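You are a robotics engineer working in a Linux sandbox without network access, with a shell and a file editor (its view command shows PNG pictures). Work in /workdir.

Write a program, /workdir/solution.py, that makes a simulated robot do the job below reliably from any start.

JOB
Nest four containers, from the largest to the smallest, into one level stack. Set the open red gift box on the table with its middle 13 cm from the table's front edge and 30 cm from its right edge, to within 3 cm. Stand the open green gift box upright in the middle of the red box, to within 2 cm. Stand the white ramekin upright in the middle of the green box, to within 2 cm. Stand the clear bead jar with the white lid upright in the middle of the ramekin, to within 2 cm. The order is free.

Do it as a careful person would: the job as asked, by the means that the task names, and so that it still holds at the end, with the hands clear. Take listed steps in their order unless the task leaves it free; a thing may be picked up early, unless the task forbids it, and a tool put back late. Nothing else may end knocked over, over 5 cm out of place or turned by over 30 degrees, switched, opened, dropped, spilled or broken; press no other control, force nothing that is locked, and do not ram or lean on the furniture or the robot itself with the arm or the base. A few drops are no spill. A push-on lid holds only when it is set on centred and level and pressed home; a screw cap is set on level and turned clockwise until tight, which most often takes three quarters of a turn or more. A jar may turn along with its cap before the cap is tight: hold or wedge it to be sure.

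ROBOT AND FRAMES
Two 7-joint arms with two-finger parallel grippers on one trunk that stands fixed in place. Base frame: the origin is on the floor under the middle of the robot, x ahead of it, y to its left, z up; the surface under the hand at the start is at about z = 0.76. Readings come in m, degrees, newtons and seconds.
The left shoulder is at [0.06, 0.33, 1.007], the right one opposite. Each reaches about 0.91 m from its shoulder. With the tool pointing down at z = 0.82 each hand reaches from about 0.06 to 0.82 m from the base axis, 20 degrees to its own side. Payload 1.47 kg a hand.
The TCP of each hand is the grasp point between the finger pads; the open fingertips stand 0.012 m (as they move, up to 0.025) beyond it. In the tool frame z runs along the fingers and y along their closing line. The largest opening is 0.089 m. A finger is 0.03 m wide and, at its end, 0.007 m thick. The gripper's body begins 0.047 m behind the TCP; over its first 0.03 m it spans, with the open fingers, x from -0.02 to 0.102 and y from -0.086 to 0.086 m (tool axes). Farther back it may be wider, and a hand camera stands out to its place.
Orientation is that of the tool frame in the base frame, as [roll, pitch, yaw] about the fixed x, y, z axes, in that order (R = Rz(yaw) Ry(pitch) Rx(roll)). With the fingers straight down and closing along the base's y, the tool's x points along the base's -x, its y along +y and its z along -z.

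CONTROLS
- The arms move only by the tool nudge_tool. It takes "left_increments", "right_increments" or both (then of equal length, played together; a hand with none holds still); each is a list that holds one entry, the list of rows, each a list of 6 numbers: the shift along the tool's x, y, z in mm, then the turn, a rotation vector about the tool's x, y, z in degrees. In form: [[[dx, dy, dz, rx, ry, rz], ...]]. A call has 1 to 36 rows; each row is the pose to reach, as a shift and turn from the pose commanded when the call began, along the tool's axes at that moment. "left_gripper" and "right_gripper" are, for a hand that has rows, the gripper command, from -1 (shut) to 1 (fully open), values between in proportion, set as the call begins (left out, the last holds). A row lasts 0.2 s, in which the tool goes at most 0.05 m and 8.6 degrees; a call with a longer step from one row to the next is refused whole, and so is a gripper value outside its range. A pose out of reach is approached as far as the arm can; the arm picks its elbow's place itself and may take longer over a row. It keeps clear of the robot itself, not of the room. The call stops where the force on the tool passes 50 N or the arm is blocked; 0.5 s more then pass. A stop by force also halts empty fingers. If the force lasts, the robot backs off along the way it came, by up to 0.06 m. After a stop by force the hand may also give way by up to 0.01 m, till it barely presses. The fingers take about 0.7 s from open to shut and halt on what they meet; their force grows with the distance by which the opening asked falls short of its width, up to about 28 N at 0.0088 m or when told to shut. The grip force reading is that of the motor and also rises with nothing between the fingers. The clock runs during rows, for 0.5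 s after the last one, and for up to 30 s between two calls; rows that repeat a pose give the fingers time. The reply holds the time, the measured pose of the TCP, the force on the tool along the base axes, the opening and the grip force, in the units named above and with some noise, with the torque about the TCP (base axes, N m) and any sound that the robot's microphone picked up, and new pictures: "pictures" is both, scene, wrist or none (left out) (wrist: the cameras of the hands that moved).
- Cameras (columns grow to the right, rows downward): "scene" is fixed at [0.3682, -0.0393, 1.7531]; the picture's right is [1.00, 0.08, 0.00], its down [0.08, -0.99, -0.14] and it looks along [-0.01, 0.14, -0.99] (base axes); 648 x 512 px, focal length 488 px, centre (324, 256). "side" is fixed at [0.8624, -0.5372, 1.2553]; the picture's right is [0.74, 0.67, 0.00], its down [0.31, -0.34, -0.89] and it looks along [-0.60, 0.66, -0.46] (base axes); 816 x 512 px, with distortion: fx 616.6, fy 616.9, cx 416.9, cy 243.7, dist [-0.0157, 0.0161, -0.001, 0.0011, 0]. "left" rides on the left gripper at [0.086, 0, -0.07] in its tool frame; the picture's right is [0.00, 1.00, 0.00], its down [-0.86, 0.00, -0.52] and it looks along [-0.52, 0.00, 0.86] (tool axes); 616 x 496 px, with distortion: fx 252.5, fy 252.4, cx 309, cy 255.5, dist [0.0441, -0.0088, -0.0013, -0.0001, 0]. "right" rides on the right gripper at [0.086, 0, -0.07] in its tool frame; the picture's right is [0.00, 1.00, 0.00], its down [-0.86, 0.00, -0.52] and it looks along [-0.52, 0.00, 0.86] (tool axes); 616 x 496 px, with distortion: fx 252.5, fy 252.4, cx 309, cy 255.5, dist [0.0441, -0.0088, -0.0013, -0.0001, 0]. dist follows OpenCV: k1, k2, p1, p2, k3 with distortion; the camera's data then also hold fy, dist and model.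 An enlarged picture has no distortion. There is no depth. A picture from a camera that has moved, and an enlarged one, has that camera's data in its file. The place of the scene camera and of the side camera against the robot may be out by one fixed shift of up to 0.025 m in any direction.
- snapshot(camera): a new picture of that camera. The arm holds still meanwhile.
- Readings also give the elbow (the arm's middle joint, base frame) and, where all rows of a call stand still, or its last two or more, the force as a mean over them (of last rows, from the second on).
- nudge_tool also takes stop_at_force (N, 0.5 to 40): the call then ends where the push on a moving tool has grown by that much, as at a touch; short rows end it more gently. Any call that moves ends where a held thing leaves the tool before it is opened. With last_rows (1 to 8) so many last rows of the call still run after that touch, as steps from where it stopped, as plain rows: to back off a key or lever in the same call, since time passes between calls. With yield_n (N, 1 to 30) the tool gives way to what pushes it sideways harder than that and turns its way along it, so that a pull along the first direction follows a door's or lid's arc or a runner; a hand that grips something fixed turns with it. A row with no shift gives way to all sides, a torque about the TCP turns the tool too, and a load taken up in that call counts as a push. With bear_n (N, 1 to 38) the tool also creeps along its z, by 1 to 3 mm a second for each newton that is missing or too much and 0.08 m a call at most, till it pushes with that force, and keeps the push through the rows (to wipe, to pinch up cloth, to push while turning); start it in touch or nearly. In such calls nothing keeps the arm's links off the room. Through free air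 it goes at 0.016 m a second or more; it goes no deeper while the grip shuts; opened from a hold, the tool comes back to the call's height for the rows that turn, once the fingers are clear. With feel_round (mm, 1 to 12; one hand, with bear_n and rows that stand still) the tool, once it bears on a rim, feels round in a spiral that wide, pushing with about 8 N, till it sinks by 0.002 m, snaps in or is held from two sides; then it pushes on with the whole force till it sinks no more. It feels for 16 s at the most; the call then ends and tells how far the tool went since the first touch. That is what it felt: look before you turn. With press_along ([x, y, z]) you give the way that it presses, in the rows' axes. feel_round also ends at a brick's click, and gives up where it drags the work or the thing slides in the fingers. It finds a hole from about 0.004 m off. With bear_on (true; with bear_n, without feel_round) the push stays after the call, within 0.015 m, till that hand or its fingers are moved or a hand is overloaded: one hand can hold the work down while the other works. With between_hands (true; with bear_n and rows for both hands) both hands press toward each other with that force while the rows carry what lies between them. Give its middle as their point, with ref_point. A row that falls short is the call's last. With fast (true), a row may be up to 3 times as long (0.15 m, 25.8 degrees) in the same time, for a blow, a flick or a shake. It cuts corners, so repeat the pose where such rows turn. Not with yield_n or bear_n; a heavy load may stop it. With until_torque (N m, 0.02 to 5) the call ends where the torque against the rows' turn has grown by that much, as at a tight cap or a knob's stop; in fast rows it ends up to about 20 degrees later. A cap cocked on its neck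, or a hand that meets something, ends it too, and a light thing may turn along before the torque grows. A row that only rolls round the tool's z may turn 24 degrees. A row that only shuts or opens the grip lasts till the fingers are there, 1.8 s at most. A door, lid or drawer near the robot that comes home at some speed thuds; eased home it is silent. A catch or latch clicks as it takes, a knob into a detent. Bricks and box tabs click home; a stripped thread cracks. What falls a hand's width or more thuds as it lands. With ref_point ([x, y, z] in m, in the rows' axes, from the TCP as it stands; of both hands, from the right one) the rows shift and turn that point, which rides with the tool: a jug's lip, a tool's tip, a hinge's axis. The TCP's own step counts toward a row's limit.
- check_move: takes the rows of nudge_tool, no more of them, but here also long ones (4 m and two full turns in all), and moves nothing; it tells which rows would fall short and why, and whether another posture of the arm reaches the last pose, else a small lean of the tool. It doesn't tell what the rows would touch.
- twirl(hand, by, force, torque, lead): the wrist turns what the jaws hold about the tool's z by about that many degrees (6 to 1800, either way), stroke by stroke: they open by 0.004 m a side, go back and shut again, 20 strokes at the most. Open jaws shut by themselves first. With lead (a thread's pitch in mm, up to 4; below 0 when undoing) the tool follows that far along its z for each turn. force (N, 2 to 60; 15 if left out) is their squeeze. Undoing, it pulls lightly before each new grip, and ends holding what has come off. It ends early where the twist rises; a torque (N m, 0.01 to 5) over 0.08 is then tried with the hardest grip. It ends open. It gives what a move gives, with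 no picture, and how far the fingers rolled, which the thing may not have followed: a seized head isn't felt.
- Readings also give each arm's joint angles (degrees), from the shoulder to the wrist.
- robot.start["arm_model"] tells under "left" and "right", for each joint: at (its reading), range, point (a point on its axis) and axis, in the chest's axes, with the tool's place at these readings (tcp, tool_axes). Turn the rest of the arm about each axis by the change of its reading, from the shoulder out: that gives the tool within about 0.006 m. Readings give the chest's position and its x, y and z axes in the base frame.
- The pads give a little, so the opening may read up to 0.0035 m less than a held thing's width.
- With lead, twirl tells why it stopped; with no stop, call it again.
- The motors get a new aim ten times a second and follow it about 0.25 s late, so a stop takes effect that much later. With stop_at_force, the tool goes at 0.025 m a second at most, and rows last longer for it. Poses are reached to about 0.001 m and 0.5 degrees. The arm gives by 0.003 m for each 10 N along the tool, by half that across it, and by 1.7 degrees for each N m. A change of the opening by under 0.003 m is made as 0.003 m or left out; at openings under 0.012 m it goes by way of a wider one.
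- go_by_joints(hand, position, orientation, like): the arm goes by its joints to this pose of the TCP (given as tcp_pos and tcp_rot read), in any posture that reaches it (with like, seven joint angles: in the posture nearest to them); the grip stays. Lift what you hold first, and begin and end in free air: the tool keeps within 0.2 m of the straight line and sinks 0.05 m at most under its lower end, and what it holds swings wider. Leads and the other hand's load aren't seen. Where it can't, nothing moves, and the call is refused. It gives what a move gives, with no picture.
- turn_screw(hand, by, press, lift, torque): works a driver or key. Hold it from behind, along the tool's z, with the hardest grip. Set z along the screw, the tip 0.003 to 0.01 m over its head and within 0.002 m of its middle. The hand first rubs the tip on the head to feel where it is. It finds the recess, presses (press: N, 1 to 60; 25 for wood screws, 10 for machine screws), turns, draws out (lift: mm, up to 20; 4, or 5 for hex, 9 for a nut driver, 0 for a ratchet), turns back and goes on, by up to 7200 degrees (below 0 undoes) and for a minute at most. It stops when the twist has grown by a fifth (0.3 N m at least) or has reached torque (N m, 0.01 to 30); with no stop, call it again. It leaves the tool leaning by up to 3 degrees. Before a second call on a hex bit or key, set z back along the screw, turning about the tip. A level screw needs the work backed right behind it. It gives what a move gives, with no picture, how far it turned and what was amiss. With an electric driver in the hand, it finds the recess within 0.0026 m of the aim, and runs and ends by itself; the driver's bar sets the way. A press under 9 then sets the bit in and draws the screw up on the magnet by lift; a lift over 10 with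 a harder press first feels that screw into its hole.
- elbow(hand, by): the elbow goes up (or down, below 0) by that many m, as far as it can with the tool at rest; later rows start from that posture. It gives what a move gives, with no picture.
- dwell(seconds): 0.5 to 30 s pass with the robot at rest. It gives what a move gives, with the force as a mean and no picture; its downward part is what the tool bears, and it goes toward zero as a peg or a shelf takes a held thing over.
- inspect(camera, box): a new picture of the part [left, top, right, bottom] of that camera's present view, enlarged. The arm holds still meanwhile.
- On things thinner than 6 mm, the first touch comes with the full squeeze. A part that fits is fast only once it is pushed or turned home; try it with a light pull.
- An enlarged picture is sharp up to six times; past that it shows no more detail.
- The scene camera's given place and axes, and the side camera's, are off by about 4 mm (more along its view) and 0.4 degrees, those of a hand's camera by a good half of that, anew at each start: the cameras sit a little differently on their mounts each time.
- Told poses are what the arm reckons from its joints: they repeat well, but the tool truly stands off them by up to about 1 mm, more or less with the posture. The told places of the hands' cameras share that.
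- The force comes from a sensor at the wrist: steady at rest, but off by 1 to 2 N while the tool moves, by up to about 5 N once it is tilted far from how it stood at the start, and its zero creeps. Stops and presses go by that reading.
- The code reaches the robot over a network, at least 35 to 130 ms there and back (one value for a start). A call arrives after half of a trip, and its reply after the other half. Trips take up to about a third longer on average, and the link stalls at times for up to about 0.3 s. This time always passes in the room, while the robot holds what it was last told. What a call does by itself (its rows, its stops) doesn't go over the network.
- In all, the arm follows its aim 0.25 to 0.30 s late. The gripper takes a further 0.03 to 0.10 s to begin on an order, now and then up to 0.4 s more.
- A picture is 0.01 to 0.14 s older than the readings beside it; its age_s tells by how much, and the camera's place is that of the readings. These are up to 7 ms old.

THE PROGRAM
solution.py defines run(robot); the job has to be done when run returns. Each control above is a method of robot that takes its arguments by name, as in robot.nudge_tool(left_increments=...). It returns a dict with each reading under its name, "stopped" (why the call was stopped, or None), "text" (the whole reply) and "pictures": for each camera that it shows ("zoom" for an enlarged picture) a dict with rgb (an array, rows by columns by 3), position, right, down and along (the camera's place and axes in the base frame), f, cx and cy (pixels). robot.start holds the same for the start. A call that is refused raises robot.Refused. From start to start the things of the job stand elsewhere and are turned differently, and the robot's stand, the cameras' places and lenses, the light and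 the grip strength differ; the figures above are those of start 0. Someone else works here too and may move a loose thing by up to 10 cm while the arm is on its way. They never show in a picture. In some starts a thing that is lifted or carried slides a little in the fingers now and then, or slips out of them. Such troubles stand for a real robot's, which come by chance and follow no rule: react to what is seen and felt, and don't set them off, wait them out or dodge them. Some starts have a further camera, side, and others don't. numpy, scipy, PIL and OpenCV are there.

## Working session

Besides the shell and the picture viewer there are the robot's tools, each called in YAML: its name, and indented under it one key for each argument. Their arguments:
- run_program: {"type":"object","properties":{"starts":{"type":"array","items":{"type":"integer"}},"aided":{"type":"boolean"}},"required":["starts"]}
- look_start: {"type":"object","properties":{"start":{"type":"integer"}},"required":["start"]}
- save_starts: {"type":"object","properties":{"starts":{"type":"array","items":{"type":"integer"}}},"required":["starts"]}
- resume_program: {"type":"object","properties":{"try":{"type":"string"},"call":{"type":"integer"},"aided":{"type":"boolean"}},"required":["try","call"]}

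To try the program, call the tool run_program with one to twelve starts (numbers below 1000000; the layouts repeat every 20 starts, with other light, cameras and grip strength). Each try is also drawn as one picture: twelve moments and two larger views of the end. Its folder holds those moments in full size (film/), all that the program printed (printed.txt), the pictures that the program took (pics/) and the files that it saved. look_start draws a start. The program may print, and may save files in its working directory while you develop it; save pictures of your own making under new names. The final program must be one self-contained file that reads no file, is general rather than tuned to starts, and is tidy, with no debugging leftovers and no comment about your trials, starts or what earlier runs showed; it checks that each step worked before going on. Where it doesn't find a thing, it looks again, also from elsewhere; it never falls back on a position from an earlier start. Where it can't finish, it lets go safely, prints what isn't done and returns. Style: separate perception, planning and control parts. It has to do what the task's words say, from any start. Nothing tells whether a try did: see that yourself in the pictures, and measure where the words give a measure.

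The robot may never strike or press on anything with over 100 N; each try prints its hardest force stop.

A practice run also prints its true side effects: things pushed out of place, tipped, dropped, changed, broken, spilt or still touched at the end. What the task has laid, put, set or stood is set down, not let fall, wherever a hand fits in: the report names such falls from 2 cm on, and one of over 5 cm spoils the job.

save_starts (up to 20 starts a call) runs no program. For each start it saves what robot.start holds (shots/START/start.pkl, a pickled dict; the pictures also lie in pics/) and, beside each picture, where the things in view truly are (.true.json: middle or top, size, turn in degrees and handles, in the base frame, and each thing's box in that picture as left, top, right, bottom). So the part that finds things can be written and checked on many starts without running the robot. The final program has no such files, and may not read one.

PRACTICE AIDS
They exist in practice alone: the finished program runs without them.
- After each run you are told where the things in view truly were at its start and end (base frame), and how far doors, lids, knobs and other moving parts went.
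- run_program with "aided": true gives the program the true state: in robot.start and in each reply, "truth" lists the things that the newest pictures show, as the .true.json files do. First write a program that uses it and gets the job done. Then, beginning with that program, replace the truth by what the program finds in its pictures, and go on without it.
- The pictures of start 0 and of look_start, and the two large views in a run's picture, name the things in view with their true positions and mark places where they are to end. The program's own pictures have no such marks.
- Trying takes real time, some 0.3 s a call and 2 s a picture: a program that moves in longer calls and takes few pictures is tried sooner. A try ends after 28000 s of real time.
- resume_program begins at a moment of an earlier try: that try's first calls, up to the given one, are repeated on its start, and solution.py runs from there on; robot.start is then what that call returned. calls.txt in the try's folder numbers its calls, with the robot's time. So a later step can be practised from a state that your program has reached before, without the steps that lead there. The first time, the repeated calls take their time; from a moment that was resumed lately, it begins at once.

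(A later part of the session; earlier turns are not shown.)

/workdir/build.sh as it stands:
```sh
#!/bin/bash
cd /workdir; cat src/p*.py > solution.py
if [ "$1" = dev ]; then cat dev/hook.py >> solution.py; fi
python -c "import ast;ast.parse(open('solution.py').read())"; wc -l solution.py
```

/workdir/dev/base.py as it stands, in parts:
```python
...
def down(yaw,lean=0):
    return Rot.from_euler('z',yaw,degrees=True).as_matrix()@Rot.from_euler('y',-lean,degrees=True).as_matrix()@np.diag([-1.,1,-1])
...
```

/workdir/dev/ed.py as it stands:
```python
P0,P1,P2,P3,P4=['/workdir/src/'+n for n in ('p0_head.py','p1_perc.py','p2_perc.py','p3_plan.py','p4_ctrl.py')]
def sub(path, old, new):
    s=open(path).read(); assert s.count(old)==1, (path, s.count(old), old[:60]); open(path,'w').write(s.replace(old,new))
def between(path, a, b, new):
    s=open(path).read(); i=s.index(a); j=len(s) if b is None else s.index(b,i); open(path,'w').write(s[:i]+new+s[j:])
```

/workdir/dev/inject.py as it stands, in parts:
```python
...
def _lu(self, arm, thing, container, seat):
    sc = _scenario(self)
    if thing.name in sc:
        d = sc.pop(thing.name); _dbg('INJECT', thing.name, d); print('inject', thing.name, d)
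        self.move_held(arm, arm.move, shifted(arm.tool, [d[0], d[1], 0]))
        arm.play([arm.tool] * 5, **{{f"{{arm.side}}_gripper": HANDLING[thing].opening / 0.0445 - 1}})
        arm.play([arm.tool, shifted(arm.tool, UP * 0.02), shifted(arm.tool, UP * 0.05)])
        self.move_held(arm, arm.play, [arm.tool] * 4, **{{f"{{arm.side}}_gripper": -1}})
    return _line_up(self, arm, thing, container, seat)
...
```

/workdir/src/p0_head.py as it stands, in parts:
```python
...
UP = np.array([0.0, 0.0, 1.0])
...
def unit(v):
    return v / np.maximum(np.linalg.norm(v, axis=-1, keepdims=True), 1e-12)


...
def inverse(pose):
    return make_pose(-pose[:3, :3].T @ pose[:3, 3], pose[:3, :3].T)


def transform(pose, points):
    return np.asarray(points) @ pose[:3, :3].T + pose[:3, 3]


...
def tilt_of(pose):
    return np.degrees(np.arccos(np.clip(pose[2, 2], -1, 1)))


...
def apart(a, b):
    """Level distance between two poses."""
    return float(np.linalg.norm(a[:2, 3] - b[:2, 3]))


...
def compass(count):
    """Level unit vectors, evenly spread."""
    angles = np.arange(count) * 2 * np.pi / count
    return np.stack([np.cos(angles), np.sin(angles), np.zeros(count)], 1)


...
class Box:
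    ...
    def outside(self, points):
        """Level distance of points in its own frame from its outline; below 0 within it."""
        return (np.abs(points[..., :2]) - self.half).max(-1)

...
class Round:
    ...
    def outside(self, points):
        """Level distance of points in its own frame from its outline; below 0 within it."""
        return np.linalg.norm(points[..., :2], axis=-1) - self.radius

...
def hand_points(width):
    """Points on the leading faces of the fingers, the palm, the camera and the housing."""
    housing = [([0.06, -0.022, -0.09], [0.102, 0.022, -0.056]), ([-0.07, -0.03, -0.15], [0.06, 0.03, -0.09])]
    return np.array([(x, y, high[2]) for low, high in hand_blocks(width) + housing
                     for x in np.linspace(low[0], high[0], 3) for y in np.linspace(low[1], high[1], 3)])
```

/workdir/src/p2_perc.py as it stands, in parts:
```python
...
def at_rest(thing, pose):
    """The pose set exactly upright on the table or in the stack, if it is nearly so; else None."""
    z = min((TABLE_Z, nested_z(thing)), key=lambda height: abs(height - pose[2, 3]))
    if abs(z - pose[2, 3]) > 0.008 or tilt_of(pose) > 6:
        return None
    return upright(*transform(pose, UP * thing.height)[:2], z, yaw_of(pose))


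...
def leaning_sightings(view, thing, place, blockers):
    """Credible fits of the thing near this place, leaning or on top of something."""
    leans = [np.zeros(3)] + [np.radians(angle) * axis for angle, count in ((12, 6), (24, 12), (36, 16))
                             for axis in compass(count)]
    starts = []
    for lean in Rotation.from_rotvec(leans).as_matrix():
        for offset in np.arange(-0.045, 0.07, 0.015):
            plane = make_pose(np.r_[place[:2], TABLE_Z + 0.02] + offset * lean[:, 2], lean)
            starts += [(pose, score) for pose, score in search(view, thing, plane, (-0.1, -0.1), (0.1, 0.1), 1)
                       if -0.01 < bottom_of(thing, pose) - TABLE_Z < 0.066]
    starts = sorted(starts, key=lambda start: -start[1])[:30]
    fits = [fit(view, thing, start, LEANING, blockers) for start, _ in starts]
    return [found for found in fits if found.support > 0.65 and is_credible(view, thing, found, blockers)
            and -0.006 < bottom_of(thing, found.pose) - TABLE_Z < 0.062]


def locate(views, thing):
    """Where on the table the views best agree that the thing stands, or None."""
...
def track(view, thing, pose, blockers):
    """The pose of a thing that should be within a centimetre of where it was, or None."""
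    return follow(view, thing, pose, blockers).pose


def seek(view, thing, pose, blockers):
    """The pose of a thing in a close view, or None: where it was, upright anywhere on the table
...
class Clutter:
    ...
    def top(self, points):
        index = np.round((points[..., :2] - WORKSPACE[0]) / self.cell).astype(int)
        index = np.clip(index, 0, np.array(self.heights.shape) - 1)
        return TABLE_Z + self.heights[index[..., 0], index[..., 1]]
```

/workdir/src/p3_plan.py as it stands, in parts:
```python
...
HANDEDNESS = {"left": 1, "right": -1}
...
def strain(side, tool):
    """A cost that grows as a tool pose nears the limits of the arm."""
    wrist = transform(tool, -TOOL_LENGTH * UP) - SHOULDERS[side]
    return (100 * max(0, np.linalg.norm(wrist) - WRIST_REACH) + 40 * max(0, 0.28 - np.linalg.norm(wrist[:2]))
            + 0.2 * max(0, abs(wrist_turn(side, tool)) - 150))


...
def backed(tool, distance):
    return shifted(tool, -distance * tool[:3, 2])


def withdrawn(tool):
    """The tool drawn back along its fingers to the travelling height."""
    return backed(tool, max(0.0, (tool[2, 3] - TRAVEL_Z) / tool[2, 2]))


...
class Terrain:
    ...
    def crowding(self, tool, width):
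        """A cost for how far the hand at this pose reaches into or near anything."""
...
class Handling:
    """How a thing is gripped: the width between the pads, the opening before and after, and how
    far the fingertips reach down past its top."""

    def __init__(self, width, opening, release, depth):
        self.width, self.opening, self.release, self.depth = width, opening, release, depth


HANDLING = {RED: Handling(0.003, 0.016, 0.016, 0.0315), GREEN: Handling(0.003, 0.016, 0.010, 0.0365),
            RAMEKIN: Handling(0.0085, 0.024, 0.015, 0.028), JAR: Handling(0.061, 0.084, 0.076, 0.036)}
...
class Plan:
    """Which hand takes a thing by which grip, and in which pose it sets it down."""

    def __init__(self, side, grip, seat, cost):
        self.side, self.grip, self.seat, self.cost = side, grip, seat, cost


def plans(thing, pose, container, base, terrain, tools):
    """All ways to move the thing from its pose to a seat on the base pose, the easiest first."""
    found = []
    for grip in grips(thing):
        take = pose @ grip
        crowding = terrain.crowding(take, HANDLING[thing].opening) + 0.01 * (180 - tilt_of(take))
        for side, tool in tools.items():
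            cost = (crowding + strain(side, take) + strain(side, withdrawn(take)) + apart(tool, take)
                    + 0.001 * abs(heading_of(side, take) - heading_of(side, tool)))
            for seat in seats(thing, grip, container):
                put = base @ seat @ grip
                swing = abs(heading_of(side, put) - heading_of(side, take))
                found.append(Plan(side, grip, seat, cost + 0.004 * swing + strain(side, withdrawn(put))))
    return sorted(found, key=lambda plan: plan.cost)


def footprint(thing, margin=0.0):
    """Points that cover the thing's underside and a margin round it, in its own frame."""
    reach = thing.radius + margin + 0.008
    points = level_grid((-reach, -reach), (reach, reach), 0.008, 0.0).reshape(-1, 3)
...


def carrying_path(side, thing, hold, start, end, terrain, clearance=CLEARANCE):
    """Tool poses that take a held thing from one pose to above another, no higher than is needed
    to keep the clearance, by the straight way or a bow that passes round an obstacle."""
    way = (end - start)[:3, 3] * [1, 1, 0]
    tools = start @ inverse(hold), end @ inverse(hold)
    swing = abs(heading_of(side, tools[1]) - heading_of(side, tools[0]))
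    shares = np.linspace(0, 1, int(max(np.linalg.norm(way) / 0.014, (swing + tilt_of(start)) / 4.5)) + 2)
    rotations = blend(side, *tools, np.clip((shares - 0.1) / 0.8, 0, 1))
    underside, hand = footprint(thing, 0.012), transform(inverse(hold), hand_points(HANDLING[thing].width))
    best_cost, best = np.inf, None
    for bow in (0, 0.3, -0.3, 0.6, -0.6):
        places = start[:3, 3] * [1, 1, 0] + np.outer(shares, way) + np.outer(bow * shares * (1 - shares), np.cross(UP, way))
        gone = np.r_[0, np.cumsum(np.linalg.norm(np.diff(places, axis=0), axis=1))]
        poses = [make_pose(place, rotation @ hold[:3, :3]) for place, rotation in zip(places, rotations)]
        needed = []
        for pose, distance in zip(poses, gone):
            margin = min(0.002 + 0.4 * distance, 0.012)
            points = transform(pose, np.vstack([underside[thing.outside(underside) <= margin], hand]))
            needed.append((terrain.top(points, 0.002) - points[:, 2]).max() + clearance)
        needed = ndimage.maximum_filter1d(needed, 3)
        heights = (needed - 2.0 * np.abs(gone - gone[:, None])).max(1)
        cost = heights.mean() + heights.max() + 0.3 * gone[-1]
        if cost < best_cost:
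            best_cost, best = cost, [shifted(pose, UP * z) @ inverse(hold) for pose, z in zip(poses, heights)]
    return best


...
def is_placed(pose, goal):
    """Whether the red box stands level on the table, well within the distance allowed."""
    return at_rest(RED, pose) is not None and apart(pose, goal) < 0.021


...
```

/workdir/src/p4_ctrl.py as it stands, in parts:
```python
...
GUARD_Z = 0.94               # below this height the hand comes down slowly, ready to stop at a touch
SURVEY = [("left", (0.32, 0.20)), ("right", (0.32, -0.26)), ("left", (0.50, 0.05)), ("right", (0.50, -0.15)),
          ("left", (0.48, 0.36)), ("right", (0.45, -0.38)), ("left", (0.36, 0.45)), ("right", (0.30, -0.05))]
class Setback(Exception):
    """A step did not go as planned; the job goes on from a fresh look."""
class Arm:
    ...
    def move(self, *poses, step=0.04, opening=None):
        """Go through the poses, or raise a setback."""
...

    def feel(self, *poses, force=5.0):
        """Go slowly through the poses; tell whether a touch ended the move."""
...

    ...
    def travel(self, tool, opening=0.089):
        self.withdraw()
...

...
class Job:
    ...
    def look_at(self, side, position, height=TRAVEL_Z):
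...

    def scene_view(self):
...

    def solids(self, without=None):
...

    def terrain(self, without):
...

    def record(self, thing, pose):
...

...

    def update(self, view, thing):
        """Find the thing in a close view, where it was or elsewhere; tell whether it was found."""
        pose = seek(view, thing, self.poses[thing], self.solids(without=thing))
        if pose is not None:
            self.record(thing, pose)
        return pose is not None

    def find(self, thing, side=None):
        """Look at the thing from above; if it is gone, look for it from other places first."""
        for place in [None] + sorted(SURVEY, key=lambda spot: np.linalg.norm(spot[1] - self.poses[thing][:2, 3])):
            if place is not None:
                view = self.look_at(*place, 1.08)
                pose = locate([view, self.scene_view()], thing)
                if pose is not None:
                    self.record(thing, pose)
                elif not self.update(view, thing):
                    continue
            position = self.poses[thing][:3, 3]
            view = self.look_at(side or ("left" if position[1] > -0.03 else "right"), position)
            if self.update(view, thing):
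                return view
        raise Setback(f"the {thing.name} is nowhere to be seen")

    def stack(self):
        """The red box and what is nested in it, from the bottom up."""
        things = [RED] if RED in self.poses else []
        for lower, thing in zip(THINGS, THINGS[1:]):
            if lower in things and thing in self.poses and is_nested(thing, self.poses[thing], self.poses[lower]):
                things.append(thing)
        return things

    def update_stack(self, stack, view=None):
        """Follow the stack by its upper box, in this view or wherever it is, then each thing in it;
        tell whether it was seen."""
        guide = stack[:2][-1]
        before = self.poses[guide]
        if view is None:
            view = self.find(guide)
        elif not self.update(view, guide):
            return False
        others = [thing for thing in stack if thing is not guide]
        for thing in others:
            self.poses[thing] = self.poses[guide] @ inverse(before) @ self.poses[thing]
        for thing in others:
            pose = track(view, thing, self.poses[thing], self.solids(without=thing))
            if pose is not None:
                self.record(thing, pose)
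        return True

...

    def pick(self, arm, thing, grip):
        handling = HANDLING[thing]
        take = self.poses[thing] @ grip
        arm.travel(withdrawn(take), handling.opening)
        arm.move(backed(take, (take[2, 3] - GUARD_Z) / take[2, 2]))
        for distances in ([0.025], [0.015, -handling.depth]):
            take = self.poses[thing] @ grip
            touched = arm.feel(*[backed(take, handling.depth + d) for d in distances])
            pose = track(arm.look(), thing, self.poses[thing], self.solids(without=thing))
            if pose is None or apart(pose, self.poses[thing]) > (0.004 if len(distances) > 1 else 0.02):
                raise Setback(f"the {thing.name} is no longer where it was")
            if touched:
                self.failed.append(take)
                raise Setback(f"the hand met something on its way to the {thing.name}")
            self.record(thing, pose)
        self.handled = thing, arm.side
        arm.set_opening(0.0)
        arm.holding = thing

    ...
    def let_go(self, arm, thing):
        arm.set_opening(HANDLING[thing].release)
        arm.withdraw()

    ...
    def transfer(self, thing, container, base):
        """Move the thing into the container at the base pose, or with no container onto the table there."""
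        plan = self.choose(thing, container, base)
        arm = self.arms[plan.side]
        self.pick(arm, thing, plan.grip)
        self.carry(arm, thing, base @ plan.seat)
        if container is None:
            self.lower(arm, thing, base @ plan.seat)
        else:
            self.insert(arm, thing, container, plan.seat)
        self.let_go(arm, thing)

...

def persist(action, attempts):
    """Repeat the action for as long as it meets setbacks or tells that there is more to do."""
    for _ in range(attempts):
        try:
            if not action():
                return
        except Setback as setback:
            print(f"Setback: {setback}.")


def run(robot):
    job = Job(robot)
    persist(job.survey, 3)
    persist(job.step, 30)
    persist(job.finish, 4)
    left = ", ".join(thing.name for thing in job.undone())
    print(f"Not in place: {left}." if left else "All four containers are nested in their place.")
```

```bash
cd /workdir/dev && python - <<'EOF'
from ed import *
sub(P2,'''    leans = [np.zeros(3)] + [np.radians(angle) * axis for angle, count in ((12, 6), (24, 12), (36, 16))
                             for axis in compass(count)]
''','''    angles = (12, 24, 36, 50) if thing.hollow else (12,)
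    leans = [np.zeros(3)] + [np.radians(angle) * axis for angle in angles for axis in compass(min(angle // 2, 16))]
''')
between(P4,'    def find(self','    def stack(self','''    def look_closely(self, thing, guess, side):
        """The view from above the guessed pose and the thing's pose in it, which may be None.
        A pose that isn't upright counts only if it also fits a view from a little aside."""
        side = side or ("left" if guess[1, 3] > -0.03 else "right")
        blockers = self.solids(without=thing)
        view = self.look_at(side, guess[:3, 3])
        pose = seek(view, thing, guess, blockers)
        if pose is not None and at_rest(thing, pose) is None:
            aside = unit(pose[:3, 2] * [1, 1, 0] + [0, 0.1 * HANDEDNESS[side], 0])
            view = self.look_at(side, pose[:3, 3] + 0.07 * aside)
            tops = [transform(pose, UP * thing.height)]
            pose = track(view, thing, pose, blockers)
            if pose is not None and np.linalg.norm(transform(pose, UP * thing.height) - tops[0]) > 0.008:
                pose = None
        return view, pose

    def find(self, thing, side=None):
        """Look at the thing from above; if it is gone, look for it from other places first."""
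        last = self.poses[thing]
        for place in [None] + sorted(SURVEY, key=lambda spot: np.linalg.norm(spot[1] - last[:2, 3])):
            guess = last
            if place is not None:
                view = self.look_at(*place, 1.08)
                guess = locate([view, self.scene_view()], thing)
                if guess is None:
                    guess = seek(view, thing, last, self.solids(without=thing))
            if guess is not None:
                view, pose = self.look_closely(thing, guess, side)
                if pose is not None:
                    self.record(thing, pose)
                    return view
        raise Setback(f"the {thing.name} is nowhere to be seen")

''')
sub(P4,'''            tops = [transform(pose, UP * thing.height)]
            pose = track(view, thing, pose, blockers)
            if pose is not None and np.linalg.norm(transform(pose, UP * thing.height) - tops[0]) > 0.008:
''','''            top = transform(pose, UP * thing.height)
            pose = track(view, thing, pose, blockers)
            if pose is not None and np.linalg.norm(transform(pose, UP * thing.height) - top) > 0.008:
''')
between(P4,'    def update(self','    def look_closely(self','')
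sub(P4,'''        elif not self.update(view, guide):
            return False
''','''        else:
            pose = track(view, guide, before, self.solids(without=guide))
            if pose is None:
                return False
            self.record(guide, pose)
''')
between(P4,'def persist(','def run(','''def persist(action, attempts):
    """Repeat the action while it meets setbacks or has more to do; five setbacks in a row end it."""
    setbacks = 0
    for _ in range(attempts):
        try:
            if not action():
                return
            setbacks = 0
        except Setback as setback:
            print(f"Setback: {setback}.")
            setbacks += 1
            if setbacks == 5:
                return


''')
# narrow opening inside a container
sub(P3,'''    """How a thing is gripped: the width between the pads, the opening before and after, and how
    far the fingertips reach down past its top."""

    def __init__(self, width, opening, release, depth):
        self.width, self.opening, self.release, self.depth = width, opening, release, depth
''','''    """How a thing is gripped: the width between the pads, the opening where there is room and where
    there is little, and how far the fingertips reach down past its top."""

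    def __init__(self, width, wide, narrow, depth):
        self.width, self.wide, self.narrow, self.depth = width, wide, narrow, depth
''')
sub(P3,'''    """Which hand takes a thing by which grip, and in which pose it sets it down."""

    def __init__(self, side, grip, seat, cost):
        self.side, self.grip, self.seat, self.cost = side, grip, seat, cost
''','''    """Which hand takes a thing by which grip and opening, and in which pose it sets it down."""

    def __init__(self, side, grip, opening, seat, cost):
        self.side, self.grip, self.opening, self.seat, self.cost = side, grip, opening, seat, cost
''')
sub(P3,'''        crowding = terrain.crowding(take, HANDLING[thing].opening) + 0.01 * (180 - tilt_of(take))
''','''        crowding, opening = min((terrain.crowding(take, width) + extra, width)
                                for width, extra in ((HANDLING[thing].wide, 0.0), (HANDLING[thing].narrow, 0.5)))
''')
sub(P3,'''            cost = (crowding + strain(side, take) + strain(side, withdrawn(take)) + apart(tool, take)
                    + 0.001''','''            cost = (crowding + 0.01 * (180 - tilt_of(take)) + strain(side, take) + strain(side, withdrawn(take))
                    + apart(tool, take) + 0.001''')
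sub(P3,"Plan(side, grip, seat, cost + 0.004","Plan(side, grip, opening, seat, cost + 0.004")
sub(P4,'''    def pick(self, arm, thing, grip):
        handling = HANDLING[thing]
        take = self.poses[thing] @ grip
        arm.travel(withdrawn(take), handling.opening)
        arm.move(backed(take, (take[2, 3] - GUARD_Z) / take[2, 2]))
        for distances in ([0.025], [0.015, -handling.depth]):
            take = self.poses[thing] @ grip
            touched = arm.feel(*[backed(take, handling.depth + d) for d in distances])
''','''    def pick(self, arm, thing, plan):
        """Come down in two stages, with a look after each, and shut the fingers on the thing."""
        depth = HANDLING[thing].depth
        take = self.poses[thing] @ plan.grip
        arm.travel(withdrawn(take), plan.opening)
        arm.move(backed(take, (take[2, 3] - GUARD_Z) / take[2, 2]))
        for distances, tolerance in (([depth + 0.025], 0.02), ([depth + 0.015, 0.0], 0.004)):
            take = self.poses[thing] @ plan.grip
            touched = arm.feel(*[backed(take, distance) for distance in distances])
''')
sub(P4,'''apart(pose, self.poses[thing]) > (0.004 if len(distances) > 1 else 0.02):''','''apart(pose, self.poses[thing]) > tolerance:''')
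sub(P4,"self.pick(arm, thing, plan.grip)","self.pick(arm, thing, plan)")
sub(P4,"HANDLING[thing].release","HANDLING[thing].narrow")
sub(P3,"apart(pose, goal) < 0.021","apart(pose, goal) < 0.024")
sub(P3,'''    underside, hand = footprint(thing, 0.012), transform(inverse(hold), hand_points(HANDLING[thing].width))
''','''    body = np.vstack([footprint(thing, 0.012), footprint(thing, 0.012) + UP * thing.height])
    hand = transform(inverse(hold), hand_points(HANDLING[thing].width))
''')
sub(P3,"np.vstack([underside[thing.outside(underside) <= margin], hand])","np.vstack([body[thing.outside(body) <= margin], hand])")
EOF
sed -i 's/HANDLING\[thing\].opening/HANDLING[thing].wide/' inject.py; cd .. && ./build.sh dev; grep -v "      fit" runs/008_start4/debug.txt | grep -E "PLAN|SETBACK|stopped" | tail -22 | cut -c1-170
```

```text
1458 solution.py
t170 right n11 g -> [0.3803, -0.2279, 0.828] [179.9, -0.3, -180.0] w0.0607 F[0.3, -0.2, 0.4] stopped in row 10 (right hand): the force on the tool changed by as much as
PLAN ramekin right cost 1.47 heading -0 lean 3 goal [0.3812, -0.0474, 0.76] yaw 0.0 tilt 0.0
t185 right n11 g -> [0.3862, -0.0584, 0.8348] [-177.2, 0.1, -179.7] w0.0244 F[-0.5, -0.7, 0.9] stopped in row 8 (right hand): the force on the tool changed by as much as 
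SETBACK the hand met something on its way to the ramekin
PLAN ramekin right cost 1.47 heading -0 lean 3 goal [0.3812, -0.0474, 0.76] yaw 0.0 tilt 0.0
t196 right n11 g -> [0.3866, -0.1422, 0.8348] [176.8, 0.3, 179.6] w0.0237 F[0.5, 0.7, 0.9] stopped in row 8 (right hand): the force on the tool changed by as much as 
SETBACK the hand met something on its way to the ramekin
PLAN ramekin right cost 1.49 heading -30 lean 3 goal [0.3812, -0.0474, 0.76] yaw 0.0 tilt 0.0
t218 right n10 g -> [0.542, -0.0535, 0.8022] [-177.3, -0.5, 149.9] w0.007 F[-0.1, -0.5, -2.1] stopped in row 9 (right hand): the force on the tool changed by as much as 
PLAN green box right cost 1.56 heading -90 lean 0 goal [0.3812, -0.0474, 0.76] yaw 0.0 tilt 0.0
t248 right n11 g -> [0.4344, -0.2658, 0.8003] [179.9, 0.0, 90.2] w0.003 F[-0.3, -0.6, 0.3] stopped in row 9 (right hand): the force on the tool changed by as much as 
PLAN red box right cost 0.47 heading -0 lean 0 goal [0.3812, -0.0474, 0.76] yaw 0.0 tilt 0.0
t273 right n8 g -> [0.3819, 0.0217, 0.7939] [-179.9, -0.1, 179.6] w0.003 F[-0.1, -0.4, 0.3] stopped in row 7 (right hand): the force on the tool changed by as much as 
PLAN green box right cost 0.12 heading -90 lean 0 goal [0.3812, -0.0474, 0.76] yaw 0.0 tilt 0.0
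SETBACK the green box has gone askew in the fingers
t310 right n12 g -> [0.4314, 0.1158, 0.8111] [-179.3, -12.0, 89.3] w0.003 F[-0.2, -0.2, -0.1] stopped in row 5 (right hand): the force on the tool changed by as much as 
PLAN green box left cost 0.12 heading 89 lean 0 goal [0.3812, -0.0474, 0.76] yaw 0.0 tilt 0.0
t349 left n14 g -> [0.4266, -0.0478, 0.8026] [179.6, 0.4, -90.8] w0.003 F[0.0, -0.1, -0.1] stopped in row 12 (left hand): the force on the tool changed by as much as 
PLAN ramekin right cost 0.08 heading 0 lean 3 goal [0.3812, -0.0474, 0.76] yaw 0.0 tilt 0.0
t392 right n16 g -> [0.3783, -0.0102, 0.8105] [-177.2, 0.0, 179.4] w0.0085 F[-0.4, -0.4, -2.3] stopped in row 15 (right hand): the force on the tool changed by as much as
PLAN bead jar right cost 0.02 heading -0 lean 0 goal [0.3812, -0.0474, 0.76] yaw 0.0 tilt 0.0
t420 right n14 g -> [0.3776, -0.0496, 0.8434] [-179.5, 0.2, 179.2] w0.0607 F[0.5, -0.9, 0.2] stopped in row 13 (right hand): the force on the tool changed by as much as
```

```bash
cd /workdir && grep -v "      fit" runs/008_start4/debug.txt | grep -B12 -A3 "askew" | cut -c1-190
```

```text
picture 197 {'camera': 'right'}
   track green box: [0.4822, -0.2654, 0.7591] yaw 90.2 tilt 0.1 TRUE [0.483, -0.268] z0.76 yaw -90.0 tilt 0
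t294 right n4 g-1.0 -> [0.5305, -0.266, 0.7986] [-179.8, -0.2, 89.9] w0.003 F[-0.2, -0.3, -0.3] 
t296 right n3 g -> [0.5315, -0.2655, 0.8186] [-179.8, -0.2, 89.9] w0.003 F[0.2, -0.5, -1.3] 
picture 200 {'camera': 'right'}
   held_pose green box: [0.4821, -0.2646, 0.7804] yaw 90.1 tilt 0.3 TRUE [0.482, -0.268] z0.78 yaw -90.0 tilt 0 hold [  0.7 -49.3  38.4]
t297 right n5 g -> [0.5313, -0.2209, 0.8646] [-179.7, -0.2, 89.9] w0.003 F[0.0, -0.5, -1.1] 
picture 202 {'camera': 'right'}
   held_pose green box: [0.4815, -0.22, 0.8262] yaw 90.0 tilt 0.3 TRUE [0.482, -0.223] z0.826 yaw -90.0 tilt 0 hold [  0.7 -49.6  38.7]
t303 right n18 g -> [0.4266, -0.0484, 0.8598] [-179.7, -0.2, 89.4] w0.003 F[-0.7, -0.5, -1.1] 
picture 204 {'camera': 'right'}
   held_pose green box: [0.3772, -0.0558, 0.8381] yaw 89.6 tilt 12.0 TRUE [0.378, -0.05] z0.821 yaw -91.0 tilt 0 hold [ -8.  -49.2  21.9]
SETBACK the green box has gone askew in the fingers
t308 right n14 g -> [0.4314, 0.1152, 0.8274] [-179.3, -12.1, 89.3] w0.003 F[-0.1, 0.0, -1.1] 
t310 right n12 g -> [0.4314, 0.1158, 0.8111] [-179.3, -12.0, 89.3] w0.003 F[-0.2, -0.2, -0.1] stopped in row 5 (right hand): the force on the tool changed by as much as 
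t311 right n4 g-0.77 -> [0.4314, 0.1158, 0.8111] [-179.3, -12.0, 89.3] w0.01 F[0.1, -0.2, -0.5] 
```

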